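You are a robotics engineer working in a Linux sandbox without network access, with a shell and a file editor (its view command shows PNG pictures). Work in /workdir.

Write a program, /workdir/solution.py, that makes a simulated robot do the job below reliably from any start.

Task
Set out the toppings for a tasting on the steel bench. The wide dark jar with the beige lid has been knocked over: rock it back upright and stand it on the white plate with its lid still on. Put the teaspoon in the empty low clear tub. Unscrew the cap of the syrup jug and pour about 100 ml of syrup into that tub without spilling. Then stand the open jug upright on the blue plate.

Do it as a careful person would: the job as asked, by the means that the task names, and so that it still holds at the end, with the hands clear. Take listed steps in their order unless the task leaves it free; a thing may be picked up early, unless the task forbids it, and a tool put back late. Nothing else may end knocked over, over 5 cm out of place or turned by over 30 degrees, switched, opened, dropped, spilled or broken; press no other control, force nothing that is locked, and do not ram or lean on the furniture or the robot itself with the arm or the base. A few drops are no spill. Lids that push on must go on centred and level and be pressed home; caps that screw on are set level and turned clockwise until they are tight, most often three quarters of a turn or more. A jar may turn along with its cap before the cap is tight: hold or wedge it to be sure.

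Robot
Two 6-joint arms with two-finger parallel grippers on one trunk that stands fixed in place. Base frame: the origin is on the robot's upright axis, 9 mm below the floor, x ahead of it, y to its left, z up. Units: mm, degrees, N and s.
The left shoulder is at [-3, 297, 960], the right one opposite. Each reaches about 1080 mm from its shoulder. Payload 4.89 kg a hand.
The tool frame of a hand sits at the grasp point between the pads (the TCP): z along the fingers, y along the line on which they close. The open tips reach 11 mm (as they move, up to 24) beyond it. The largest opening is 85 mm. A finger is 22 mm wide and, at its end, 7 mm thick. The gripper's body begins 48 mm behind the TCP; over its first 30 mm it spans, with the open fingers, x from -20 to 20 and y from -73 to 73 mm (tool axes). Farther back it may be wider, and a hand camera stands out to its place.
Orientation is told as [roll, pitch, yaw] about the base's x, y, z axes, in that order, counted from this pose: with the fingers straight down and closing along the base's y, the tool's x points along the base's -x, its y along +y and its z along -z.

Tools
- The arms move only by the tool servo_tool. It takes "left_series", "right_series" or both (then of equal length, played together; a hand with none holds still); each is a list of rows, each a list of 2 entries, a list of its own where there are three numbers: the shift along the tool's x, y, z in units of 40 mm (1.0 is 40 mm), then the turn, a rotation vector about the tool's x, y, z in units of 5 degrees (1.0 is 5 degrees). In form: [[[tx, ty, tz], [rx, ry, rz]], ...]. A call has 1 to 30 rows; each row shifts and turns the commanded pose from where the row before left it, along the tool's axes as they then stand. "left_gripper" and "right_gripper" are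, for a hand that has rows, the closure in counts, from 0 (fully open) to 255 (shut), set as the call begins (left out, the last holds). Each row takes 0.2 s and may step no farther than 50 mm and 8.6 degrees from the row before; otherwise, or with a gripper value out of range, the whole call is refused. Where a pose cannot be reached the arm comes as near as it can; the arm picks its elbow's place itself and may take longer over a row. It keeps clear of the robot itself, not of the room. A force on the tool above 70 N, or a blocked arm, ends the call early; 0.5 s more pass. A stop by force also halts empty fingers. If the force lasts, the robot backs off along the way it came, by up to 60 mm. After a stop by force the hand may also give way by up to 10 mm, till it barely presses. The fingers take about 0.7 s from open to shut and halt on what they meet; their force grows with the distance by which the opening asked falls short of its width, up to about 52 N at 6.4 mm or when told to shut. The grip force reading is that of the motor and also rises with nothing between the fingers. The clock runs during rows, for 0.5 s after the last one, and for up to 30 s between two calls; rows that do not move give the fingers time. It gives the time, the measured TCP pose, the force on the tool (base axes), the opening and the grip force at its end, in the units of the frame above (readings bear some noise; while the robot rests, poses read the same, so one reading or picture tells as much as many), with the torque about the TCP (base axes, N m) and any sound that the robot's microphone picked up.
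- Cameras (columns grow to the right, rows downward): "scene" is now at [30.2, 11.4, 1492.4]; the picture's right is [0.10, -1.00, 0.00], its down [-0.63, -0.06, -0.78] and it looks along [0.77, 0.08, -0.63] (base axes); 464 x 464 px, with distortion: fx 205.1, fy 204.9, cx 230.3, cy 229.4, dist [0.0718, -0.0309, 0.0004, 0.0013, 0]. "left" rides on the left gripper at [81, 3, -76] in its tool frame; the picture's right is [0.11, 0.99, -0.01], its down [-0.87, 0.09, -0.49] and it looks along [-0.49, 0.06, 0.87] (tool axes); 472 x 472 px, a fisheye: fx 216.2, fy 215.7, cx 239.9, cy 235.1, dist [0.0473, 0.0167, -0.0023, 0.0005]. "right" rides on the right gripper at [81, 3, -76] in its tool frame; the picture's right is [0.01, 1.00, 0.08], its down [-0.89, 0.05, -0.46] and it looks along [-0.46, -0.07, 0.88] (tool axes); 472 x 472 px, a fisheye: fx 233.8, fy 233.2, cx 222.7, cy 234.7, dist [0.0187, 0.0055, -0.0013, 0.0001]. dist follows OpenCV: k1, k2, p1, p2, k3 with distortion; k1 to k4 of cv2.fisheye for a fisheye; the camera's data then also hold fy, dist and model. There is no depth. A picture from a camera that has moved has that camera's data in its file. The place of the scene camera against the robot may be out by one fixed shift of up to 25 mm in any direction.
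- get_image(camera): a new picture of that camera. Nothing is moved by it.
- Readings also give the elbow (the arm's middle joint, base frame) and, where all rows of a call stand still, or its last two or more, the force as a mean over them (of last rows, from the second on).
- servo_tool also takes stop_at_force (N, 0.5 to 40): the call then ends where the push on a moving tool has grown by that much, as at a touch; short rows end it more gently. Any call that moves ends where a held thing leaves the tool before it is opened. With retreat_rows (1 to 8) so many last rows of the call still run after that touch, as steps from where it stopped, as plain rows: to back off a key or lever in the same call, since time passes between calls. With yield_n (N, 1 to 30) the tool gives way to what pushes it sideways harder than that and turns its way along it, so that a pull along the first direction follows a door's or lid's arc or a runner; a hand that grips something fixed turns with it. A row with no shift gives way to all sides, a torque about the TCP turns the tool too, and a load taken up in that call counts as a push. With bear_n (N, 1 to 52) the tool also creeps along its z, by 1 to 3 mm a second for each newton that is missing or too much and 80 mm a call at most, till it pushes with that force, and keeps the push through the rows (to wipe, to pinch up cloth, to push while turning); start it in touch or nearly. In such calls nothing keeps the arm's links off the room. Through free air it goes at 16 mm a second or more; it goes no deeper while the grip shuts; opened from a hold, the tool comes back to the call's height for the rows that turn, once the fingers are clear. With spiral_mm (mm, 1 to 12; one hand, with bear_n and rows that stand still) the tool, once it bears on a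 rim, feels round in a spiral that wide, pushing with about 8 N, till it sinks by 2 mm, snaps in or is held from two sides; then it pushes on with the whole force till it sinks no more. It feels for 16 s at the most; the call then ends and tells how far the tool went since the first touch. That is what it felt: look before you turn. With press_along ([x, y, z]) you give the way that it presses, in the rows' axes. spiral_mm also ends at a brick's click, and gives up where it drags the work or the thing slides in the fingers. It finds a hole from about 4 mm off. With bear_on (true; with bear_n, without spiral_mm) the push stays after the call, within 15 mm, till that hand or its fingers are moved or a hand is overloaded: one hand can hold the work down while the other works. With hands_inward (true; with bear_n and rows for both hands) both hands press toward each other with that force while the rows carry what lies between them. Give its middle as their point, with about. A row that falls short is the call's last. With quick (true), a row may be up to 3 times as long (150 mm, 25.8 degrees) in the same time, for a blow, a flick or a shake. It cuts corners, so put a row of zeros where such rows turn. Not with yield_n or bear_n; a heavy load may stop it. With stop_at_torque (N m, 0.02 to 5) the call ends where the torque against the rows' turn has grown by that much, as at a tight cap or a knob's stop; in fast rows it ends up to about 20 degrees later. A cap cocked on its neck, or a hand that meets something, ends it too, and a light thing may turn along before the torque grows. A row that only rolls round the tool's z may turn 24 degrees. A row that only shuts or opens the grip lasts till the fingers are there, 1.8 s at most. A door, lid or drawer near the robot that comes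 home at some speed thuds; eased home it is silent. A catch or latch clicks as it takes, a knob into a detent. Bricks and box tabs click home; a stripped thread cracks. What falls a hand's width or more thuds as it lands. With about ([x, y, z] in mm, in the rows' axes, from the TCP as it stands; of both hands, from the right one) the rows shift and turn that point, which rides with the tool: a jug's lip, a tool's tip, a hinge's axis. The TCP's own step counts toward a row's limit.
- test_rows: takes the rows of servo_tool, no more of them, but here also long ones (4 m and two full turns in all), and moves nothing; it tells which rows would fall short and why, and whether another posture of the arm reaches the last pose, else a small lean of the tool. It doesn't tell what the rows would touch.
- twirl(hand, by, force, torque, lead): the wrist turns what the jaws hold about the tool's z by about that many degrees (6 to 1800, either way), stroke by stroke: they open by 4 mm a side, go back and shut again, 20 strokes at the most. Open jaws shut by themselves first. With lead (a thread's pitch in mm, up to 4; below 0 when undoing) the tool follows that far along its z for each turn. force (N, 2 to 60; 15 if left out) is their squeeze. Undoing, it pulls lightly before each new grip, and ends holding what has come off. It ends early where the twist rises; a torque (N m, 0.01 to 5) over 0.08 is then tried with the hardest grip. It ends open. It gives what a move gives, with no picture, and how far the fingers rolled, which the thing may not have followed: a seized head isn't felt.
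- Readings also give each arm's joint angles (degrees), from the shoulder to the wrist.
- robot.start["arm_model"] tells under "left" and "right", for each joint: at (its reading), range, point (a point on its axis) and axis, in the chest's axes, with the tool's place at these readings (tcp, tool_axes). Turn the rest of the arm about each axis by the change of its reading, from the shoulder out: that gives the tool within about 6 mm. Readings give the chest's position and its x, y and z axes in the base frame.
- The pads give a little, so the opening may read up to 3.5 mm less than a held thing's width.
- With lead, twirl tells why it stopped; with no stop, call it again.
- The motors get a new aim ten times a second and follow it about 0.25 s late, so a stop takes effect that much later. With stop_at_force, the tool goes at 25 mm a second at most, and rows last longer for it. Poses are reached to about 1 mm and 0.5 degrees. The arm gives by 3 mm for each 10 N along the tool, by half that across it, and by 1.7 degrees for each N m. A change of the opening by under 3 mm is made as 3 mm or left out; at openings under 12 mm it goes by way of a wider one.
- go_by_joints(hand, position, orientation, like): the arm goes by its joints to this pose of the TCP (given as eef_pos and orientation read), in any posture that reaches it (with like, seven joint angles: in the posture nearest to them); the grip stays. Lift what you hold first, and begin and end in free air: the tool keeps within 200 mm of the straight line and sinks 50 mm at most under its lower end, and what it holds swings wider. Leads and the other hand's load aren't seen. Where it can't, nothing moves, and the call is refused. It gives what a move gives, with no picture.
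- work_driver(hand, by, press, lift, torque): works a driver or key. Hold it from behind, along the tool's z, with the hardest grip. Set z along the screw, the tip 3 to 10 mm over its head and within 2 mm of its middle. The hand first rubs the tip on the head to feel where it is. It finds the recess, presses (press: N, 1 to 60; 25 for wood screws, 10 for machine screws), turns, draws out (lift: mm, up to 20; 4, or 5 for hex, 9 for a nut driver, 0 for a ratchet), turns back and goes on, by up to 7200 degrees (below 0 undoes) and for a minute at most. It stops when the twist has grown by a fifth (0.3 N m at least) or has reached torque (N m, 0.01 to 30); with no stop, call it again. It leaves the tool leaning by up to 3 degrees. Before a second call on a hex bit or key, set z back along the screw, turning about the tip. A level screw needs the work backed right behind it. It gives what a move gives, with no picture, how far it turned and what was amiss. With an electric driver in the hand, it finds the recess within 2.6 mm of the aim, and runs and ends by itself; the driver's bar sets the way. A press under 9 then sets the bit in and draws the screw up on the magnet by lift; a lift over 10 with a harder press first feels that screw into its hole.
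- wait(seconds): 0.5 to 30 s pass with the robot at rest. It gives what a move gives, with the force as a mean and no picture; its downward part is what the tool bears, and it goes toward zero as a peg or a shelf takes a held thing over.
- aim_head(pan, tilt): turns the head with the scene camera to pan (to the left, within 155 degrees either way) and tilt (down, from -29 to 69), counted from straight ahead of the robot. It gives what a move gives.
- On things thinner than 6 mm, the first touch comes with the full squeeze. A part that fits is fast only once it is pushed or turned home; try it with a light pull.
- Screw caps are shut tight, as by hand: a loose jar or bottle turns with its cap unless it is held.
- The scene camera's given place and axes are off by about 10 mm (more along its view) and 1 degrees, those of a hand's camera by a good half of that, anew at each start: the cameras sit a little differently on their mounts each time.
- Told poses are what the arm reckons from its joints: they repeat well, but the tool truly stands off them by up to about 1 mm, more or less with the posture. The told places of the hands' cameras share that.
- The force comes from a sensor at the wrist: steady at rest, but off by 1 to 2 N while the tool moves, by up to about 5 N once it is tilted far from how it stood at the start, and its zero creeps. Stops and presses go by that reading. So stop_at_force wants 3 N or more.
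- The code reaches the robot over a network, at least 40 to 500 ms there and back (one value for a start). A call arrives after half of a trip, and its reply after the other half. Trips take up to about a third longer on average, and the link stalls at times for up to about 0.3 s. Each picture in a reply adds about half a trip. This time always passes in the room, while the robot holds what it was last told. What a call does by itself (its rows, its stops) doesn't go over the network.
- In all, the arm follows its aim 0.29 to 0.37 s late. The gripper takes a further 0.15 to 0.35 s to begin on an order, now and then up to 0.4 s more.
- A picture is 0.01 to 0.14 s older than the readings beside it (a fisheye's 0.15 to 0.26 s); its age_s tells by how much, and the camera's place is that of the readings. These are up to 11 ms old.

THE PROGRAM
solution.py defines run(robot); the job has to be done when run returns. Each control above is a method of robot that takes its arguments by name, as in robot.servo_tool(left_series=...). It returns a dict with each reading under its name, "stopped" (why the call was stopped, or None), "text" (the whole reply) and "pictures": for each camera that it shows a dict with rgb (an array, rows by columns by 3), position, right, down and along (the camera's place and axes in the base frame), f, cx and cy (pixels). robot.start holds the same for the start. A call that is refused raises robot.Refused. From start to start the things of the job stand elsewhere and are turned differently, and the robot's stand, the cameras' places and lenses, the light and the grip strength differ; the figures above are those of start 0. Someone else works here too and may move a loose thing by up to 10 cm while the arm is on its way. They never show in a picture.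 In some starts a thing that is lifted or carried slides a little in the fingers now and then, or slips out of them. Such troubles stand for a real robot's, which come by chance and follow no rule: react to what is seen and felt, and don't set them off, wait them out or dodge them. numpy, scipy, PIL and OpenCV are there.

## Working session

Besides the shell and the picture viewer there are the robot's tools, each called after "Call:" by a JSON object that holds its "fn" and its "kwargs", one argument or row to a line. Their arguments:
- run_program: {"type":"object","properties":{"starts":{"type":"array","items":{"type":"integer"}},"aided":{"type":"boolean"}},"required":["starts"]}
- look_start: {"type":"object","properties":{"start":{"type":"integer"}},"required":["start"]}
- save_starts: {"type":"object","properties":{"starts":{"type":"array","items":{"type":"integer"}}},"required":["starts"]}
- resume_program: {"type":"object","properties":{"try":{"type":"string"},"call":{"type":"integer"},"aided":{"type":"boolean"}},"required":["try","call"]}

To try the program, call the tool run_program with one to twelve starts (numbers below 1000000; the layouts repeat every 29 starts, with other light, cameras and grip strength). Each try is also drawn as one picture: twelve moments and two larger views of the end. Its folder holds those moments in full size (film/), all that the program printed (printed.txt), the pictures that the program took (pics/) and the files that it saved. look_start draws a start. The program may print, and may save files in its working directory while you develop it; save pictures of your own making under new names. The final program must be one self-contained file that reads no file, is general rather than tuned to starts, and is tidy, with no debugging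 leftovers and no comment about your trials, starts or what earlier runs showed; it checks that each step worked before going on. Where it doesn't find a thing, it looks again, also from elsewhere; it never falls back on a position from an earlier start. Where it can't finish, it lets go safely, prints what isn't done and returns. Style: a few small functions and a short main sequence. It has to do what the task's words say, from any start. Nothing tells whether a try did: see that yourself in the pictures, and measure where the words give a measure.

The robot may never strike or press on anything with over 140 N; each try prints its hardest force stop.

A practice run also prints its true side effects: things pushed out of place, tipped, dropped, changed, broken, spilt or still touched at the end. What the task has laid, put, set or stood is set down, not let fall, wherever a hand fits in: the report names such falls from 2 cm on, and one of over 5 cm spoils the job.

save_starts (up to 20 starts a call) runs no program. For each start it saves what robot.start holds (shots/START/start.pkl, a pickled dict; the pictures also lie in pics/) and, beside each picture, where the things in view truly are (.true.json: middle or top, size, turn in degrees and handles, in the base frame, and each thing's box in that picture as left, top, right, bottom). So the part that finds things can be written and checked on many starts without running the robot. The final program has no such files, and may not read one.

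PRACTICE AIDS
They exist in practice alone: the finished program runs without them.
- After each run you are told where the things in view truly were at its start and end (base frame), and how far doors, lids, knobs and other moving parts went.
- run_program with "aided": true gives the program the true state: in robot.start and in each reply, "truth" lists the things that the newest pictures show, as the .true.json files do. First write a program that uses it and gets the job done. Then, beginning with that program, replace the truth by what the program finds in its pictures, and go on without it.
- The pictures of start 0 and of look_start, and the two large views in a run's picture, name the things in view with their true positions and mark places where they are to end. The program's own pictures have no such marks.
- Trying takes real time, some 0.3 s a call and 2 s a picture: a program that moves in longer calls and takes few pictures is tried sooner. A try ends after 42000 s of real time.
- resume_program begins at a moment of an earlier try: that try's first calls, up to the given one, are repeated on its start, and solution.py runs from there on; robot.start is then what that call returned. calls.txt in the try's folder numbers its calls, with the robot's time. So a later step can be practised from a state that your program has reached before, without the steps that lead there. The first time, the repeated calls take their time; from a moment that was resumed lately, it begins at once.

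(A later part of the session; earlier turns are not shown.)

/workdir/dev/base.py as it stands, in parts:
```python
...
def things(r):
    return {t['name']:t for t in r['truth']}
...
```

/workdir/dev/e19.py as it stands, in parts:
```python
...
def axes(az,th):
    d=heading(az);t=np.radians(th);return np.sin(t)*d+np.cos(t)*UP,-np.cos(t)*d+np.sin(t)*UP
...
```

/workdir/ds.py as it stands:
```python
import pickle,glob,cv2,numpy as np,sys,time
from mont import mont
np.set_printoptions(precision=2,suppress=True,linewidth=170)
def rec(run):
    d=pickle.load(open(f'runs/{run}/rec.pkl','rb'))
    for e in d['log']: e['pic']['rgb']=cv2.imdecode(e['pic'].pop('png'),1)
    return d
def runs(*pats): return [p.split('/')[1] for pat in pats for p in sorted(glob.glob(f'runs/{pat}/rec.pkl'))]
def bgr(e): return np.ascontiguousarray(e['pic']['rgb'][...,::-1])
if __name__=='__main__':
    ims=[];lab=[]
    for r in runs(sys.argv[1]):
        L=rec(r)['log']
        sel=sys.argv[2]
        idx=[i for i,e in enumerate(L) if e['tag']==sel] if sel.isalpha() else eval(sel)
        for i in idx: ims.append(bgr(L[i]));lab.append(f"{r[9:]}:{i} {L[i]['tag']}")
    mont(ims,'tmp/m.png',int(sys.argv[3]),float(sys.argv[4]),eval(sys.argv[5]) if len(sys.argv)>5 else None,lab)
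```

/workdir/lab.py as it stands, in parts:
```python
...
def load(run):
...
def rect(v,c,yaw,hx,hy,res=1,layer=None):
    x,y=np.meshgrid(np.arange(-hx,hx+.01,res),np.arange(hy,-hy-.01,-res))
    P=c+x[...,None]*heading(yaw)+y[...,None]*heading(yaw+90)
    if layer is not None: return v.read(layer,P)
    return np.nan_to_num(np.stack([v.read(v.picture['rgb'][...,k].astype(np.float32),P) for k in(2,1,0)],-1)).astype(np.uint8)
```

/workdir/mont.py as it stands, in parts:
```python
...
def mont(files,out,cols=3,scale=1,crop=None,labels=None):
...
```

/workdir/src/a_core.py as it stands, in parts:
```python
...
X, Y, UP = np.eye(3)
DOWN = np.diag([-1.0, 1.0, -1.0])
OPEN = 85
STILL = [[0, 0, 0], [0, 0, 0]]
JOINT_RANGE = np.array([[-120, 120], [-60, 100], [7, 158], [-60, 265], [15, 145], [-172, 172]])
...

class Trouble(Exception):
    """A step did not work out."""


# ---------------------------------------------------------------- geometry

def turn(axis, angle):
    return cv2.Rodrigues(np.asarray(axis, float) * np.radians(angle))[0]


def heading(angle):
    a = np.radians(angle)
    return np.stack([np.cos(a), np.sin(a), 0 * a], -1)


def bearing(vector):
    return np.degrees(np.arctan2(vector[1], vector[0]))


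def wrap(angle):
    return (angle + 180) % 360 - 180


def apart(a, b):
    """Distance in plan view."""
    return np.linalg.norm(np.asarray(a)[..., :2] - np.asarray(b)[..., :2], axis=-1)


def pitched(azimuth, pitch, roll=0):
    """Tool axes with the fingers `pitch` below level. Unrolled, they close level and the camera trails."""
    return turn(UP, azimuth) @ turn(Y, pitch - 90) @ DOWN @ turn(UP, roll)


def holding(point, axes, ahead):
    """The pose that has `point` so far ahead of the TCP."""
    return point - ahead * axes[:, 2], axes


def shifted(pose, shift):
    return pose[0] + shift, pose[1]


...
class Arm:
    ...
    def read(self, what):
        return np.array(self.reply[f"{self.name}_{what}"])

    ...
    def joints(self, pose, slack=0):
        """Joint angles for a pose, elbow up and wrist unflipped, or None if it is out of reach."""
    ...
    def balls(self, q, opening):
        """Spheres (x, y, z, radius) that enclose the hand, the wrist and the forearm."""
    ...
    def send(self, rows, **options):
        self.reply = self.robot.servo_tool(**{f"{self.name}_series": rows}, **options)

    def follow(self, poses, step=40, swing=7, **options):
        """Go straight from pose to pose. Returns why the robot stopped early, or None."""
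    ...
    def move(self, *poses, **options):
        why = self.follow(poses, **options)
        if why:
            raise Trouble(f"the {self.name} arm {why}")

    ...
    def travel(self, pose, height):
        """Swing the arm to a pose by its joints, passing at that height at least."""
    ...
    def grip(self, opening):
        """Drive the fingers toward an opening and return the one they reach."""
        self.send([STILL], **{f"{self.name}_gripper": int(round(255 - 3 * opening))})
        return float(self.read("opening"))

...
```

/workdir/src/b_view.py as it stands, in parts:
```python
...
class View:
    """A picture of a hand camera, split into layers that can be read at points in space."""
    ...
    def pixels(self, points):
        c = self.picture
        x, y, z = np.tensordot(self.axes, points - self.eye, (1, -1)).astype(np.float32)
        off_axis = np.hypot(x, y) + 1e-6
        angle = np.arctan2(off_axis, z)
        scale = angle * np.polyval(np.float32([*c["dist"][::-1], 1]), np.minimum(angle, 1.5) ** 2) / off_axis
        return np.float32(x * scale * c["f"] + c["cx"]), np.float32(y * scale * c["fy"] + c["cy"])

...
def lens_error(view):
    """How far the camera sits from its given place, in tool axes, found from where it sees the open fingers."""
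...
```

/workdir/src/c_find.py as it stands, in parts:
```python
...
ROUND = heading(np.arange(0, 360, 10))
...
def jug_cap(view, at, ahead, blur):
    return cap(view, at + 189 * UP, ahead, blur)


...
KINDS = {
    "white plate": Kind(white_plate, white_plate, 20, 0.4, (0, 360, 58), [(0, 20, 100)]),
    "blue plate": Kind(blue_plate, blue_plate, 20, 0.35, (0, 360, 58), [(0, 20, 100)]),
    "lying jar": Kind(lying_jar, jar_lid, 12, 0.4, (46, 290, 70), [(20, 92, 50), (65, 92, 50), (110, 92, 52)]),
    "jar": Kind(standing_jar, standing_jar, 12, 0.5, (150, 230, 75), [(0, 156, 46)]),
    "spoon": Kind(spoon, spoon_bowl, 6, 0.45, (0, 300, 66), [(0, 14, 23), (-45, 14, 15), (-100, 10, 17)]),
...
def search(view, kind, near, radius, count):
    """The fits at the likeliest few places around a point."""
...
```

```bash
cd /workdir && sed -i 's/at + 189 \* UP, ahead/at + 188 * UP, ahead/' src/c_find.py && cat > src/d_bench.py <<'EOF'


# ---------------------------------------------------------------- what is known of the bench

def posts_of(name, at, yaw):
    """Upright cylinders (x, y, top, radius) that enclose a thing."""
    return np.array([[*(at + ahead * heading(yaw) + top * UP), radius] for ahead, top, radius in KINDS[name].posts])


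def gap(balls, posts):
    beside = apart(balls[:, None], posts) - posts[:, 3]
    above = balls[:, None, 2] - posts[:, 2]
    return (np.hypot(beside.clip(0), above.clip(0)) - balls[:, 3:]).min(initial=np.inf)


class Bench:
    """The arms, the height of the bench top and the place and yaw of each thing that has been seen on it."""

    def __init__(self, robot):
        self.robot = robot
        self.arms = [Arm(robot, "right"), Arm(robot, "left")]
        for arm in self.arms:
            arm.lens_error = lens_error(View(robot.start["pictures"][arm.name], arm.aim, np.zeros(3)))
        self.facing = robot.start["head pan, tilt"][0]
        self.level = USUAL_BENCH_HEIGHT
        self.active, self.things, self.clutter, self.outline = None, {}, np.zeros((0, 4)), None
        self.poured = 0

    def spot(self, ahead, left):
        return ahead * heading(self.facing) + left * heading(self.facing + 90) + self.level * UP

    def cells(self, step):
        return self.spot(np.arange(450, 1250, step)[:, None, None], np.arange(-750, 750, step)[:, None])

    def floor(self, at):
        """The point of the bench or of a plate that lies under a place."""
        on_plate = any("plate" in name and apart(at, place) < 50 for name, (place, _) in self.things.items())
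        return np.array([*at[:2], self.level + PLATE_FLOOR * on_plate])

    def posts(self, *but):
        return np.vstack([self.clutter, *(posts_of(name, *self.things[name]) for name in self.things.keys() - but)])

    def room(self, at, *but):
        """How far a place is from other things and from the edge of what is known to be bench."""
        posts = self.posts(*but)
        return min((apart(posts, at) - posts[:, 3]).min(), cv2.pointPolygonTest(self.outline, at[:2], True) + 25)

    def free_spots(self, near, room, *but):
        spots = [at for at in self.cells(35).reshape(-1, 3) if self.room(at, *but) > room]
        return sorted(spots, key=lambda at: apart(at, near))

    def allows(self, arm, poses, opening, posts, spare=0):
        """Whether the arm can pass through the poses clear of the posts and without unwinding its wrist."""
        last = None
        for pose in poses:
            q = arm.joints(pose, slack=-spare)
            if q is None or (last is not None and abs(q[5] - last[5]) > 120):
                return False
            if gap(arm.balls(q, opening), posts) < 5 + 2 * spare:
                return False
            last = q
        return True

    def arms_for(self, at):
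        return sorted(self.arms, key=lambda arm: apart(arm.base, at) - 200 * (arm is self.active))

    def go(self, arm, pose):
        """Bring one arm to a pose, over everything on the bench and with the other arm out of the way."""
        for other in self.arms:
            if other is not arm and self.active is not arm:
                other.travel((other.mirror @ PARKED, DOWN), self.level + OVERHEAD)
        self.active = arm
        arm.travel(pose, self.level + OVERHEAD)

    def picture(self):
        arm = self.active
        arm.send([STILL])
        return View(self.robot.get_image(camera=arm.name)["pictures"][arm.name], arm.pose(), arm.lens_error)

    def look(self, point, distance, pitch, side=0):
        """A picture of a point. From the robot's side and at a slant, the steel doesn't glare."""
        for flatter, swerve in itertools.product(range(0, pitch - 20, 7), (0, 0.5, 1)):
            for arm in self.arms_for(point):
                azimuth = self.facing + side + swerve * wrap(bearing(point - arm.base) - self.facing - side)
                rolled = [pitched(azimuth, pitch - flatter, roll) for roll in fanned(30)]
                for pose in [(point - distance * axes[:, 2] - axes @ arm.lens, axes) for axes in rolled]:
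                    if self.allows(arm, [pose], OPEN, self.posts(), spare=5):
                        self.go(arm, pose)
                        return self.picture()
        raise Trouble("no camera can get to see that place")

    def survey(self, side=0):
        return [self.look(self.spot(850, left), 500, 58, side) for left in (420, 150, -100, -300, -500)]

    def candidates(self, views, names):
        """Where a thing may be, as (name, place, yaw), those first on which the pictures agree best."""
        found = []
        for name in names:
            fits = [search(view, KINDS[name], self.spot(850, 0), 700, 8) for view in views]
            for score, at, yaw in itertools.chain(*fits):
                support = sum(max(s * (apart(place, at) < 30) for s, place, _ in seen) for seen in fits)
                found.append(((support + score) / KINDS[name].sure, name, at, yaw))
        kept = []
        for _, name, at, yaw in sorted(found, key=lambda entry: -entry[0]):
            if all(apart(at, other[1]) > 60 for other in kept):
                kept.append((name, at, yaw))
        return kept

    def confirm(self, names, name, near, side=0):
        """Look closely around a place for a thing in any of its states, and note it. Returns the state or None."""
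        for _ in range(3):
            height, distance, pitch = KINDS[name].sight
            view = self.look(near + height * UP, distance, pitch - abs(side) // 3, side)
            fits = [(score / KINDS[state].sure, state, at, yaw)
                    for state in names for score, at, yaw in search(view, KINDS[state], near, 140, 3)]
            belief, name, at, yaw = max(fits, key=lambda entry: entry[0])
            if belief < 1:
                return None
            self.forget(*names)
            self.things[name] = at, yaw
            if apart(at, near) < 20:
                break
            near = at
        return name

    def forget(self, *names):
        self.things = {name: thing for name, thing in self.things.items() if name not in names}

    def locate(self, *names):
        """Find a thing afresh, first where it was and then anywhere. Returns the state that it is in."""
        for name in self.things.keys() & names:
            for side in (0, 35, -35):
                if state := self.confirm(names, name, self.things[name][0], side):
                    return state
        for side in (-25, 25):
            for name, at, _ in self.candidates(self.survey(side), names)[:3]:
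                if state := self.confirm(names, name, at):
                    return state
        raise Lost(f"the {names[0]} is nowhere to be seen")

    def map_clutter(self, views):
        """Note what else stands on the bench: whatever no picture shows as bare steel or tape."""
        cells, bare = self.cells(5), []
        rings = [post[:3] + (post[3] + 15) * ROUND for post in self.posts()]
        for view in views:
            tape = np.float32((view.yellow > 0.7) & (view.grey > 4))
            layer = np.maximum(view.bare, cv2.dilate(tape, np.ones((13, 13))))
            for ring in rings:
                corners = np.transpose(view.pixels(np.vstack([ring + 10 * UP, ring * [1, 1, 0] + self.level * UP])))
                cv2.fillConvexPoly(layer, cv2.convexHull(np.int32(corners)), np.nan)
            bare.append(view.read(layer, cells))
        taken = cv2.erode(np.uint8(np.fmax.reduce(bare) < 0.5), np.ones((5, 5)))[::3, ::3]
        self.clutter = np.insert(cells[::3, ::3][taken > 0] + 55 * UP, 3, 15, axis=1)

    def feel_level(self):
        """Touch a free spot with the fingertips to learn the height of the bench."""
        for at in self.free_spots(self.spot(750, -150), 80):
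            for arm in self.arms_for(at):
                touch = holding(at, pitched(bearing(at - arm.base), 90), SHUT_TIPS)
                if self.allows(arm, [shifted(touch, 50 * UP), touch], 0, self.posts(), spare=10):
                    self.go(arm, shifted(touch, 50 * UP))
                    arm.grip(0)
                    felt = arm.follow([shifted(touch, -50 * UP)], step=2.5, stop_at_force=5)
                    tips = arm.aim[0][2] - SHUT_TIPS
                    arm.move(shifted(touch, 50 * UP))
                    arm.grip(OPEN)
                    if felt:
                        return tips
        raise Trouble("the bench top can't be felt")

    def take_stock(self):
        views = self.survey()
        for names in (["white plate"], ["blue plate"], ["lying jar", "jar"], ["jug"], ["tub"], ["spoon"]):
            name, at, yaw = self.candidates(views, names)[0]
            self.things[name] = at, yaw
        for names in (["white plate"], ["lying jar", "jar"], ["blue plate"], ["jug"], ["tub"], ["spoon"]):
            self.locate(*names)
        self.outline = cv2.convexHull(np.float32([post[:2] + post[3] * way[:2] for post in self.posts() for way in ROUND]))
        self.map_clutter(views)
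        self.level = self.feel_level()
        self.things = {name: (at * [1, 1, 0] + self.level * UP, yaw) for name, (at, yaw) in self.things.items()}
EOF
python3 - <<'EOF'
s=open('src/a_core.py').read()
s=s.replace("OPEN = 85\n","")
s=s.replace('''

class Trouble(Exception):
    """A step did not work out."""
''','''OPEN = 85                   # the widest opening of the fingers
SHUT_TIPS = 24              # how far the shut fingers reach beyond the TCP
PARKED = [350, 550, 1250]   # where the left hand waits; the right one opposite
OVERHEAD = 260              # a hand this high over the bench clears all that stands on it
USUAL_BENCH_HEIGHT = 850    # only to aim the first pictures; the true height is felt
PLATE_FLOOR = 6


class Trouble(Exception):
    """A step did not work out."""


class Lost(Trouble):
    """Trying again won't help."""
''')
s=s.replace('''def apart(a, b):''','''def fanned(step, limit=180):
    """Angles either way from 0, the smallest first."""
    return sorted(range(-limit, min(limit, 179) + 1, step), key=abs)


def apart(a, b):''')
open('src/a_core.py','w').write(s)
EOF
cat >> lab.py <<'EOF'
class FakeRobot:
    def __init__(s,start): s.start=start
def fake_bench(start,z0=850):
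    b=Bench.__new__(Bench);r=FakeRobot(start);b.robot=r;b.arms=[Arm(r,'right'),Arm(r,'left')];b.facing=start['head pan, tilt'][0];b.level=z0
    b.active,b.things,b.clutter,b.poured=None,{},np.zeros((0,4)),0
    return b
EOF
cat > tmp/t7.py <<'EOF'
exec(open('lab.py').read())
ims=[]
for r in runs('031_*'):
    V,T=load(r);b=fake_bench(rec(r)['start']);V=V[:3]+V[8:]
    t=time.time()
    for names in (["white plate"], ["blue plate"], ["lying jar", "jar"], ["jug"], ["tub"], ["spoon"]):
        name, at, yaw = b.candidates(V, names)[0];b.things[name]=at,yaw
    print(r,round(time.time()-t,1),end='; ')
    P=b.posts();b.map_clutter(V)
    c=b.spot(850,0);im=rect(V[1],c,b.facing-90,750,400,2.5)
    def px(p): q=turn(UP,90-b.facing)@(p[:3]-c);return int((q[0]+750)/2.5),int((400-q[1])/2.5)
    for p in P: cv2.circle(im,px(p),int(p[3]/2.5),(0,255,0))
    for p in b.clutter: cv2.circle(im,px(p),2,(0,0,255),-1)
    cv2.polylines(im,[cv2.convexHull(np.int32([px(p[:3]+p[3]*w) for p in P for w in ROUND]))],1,(255,255,0))
    ims.append(im)
mont(ims,'tmp/m.png',3,.9)
EOF
python3 tmp/t7.py
```

```text
031_start16 4.7; 031_start21 4.8; 031_start25 4.6; 031_start39 4.4; 031_start58 4.4; 031_start59 4.2; 031_start60 4.3; 031_start61 4.4; 031_start62 4.5; 031_start63 4.4; 031_start64 4.6; 031_start71 4.8; 
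```

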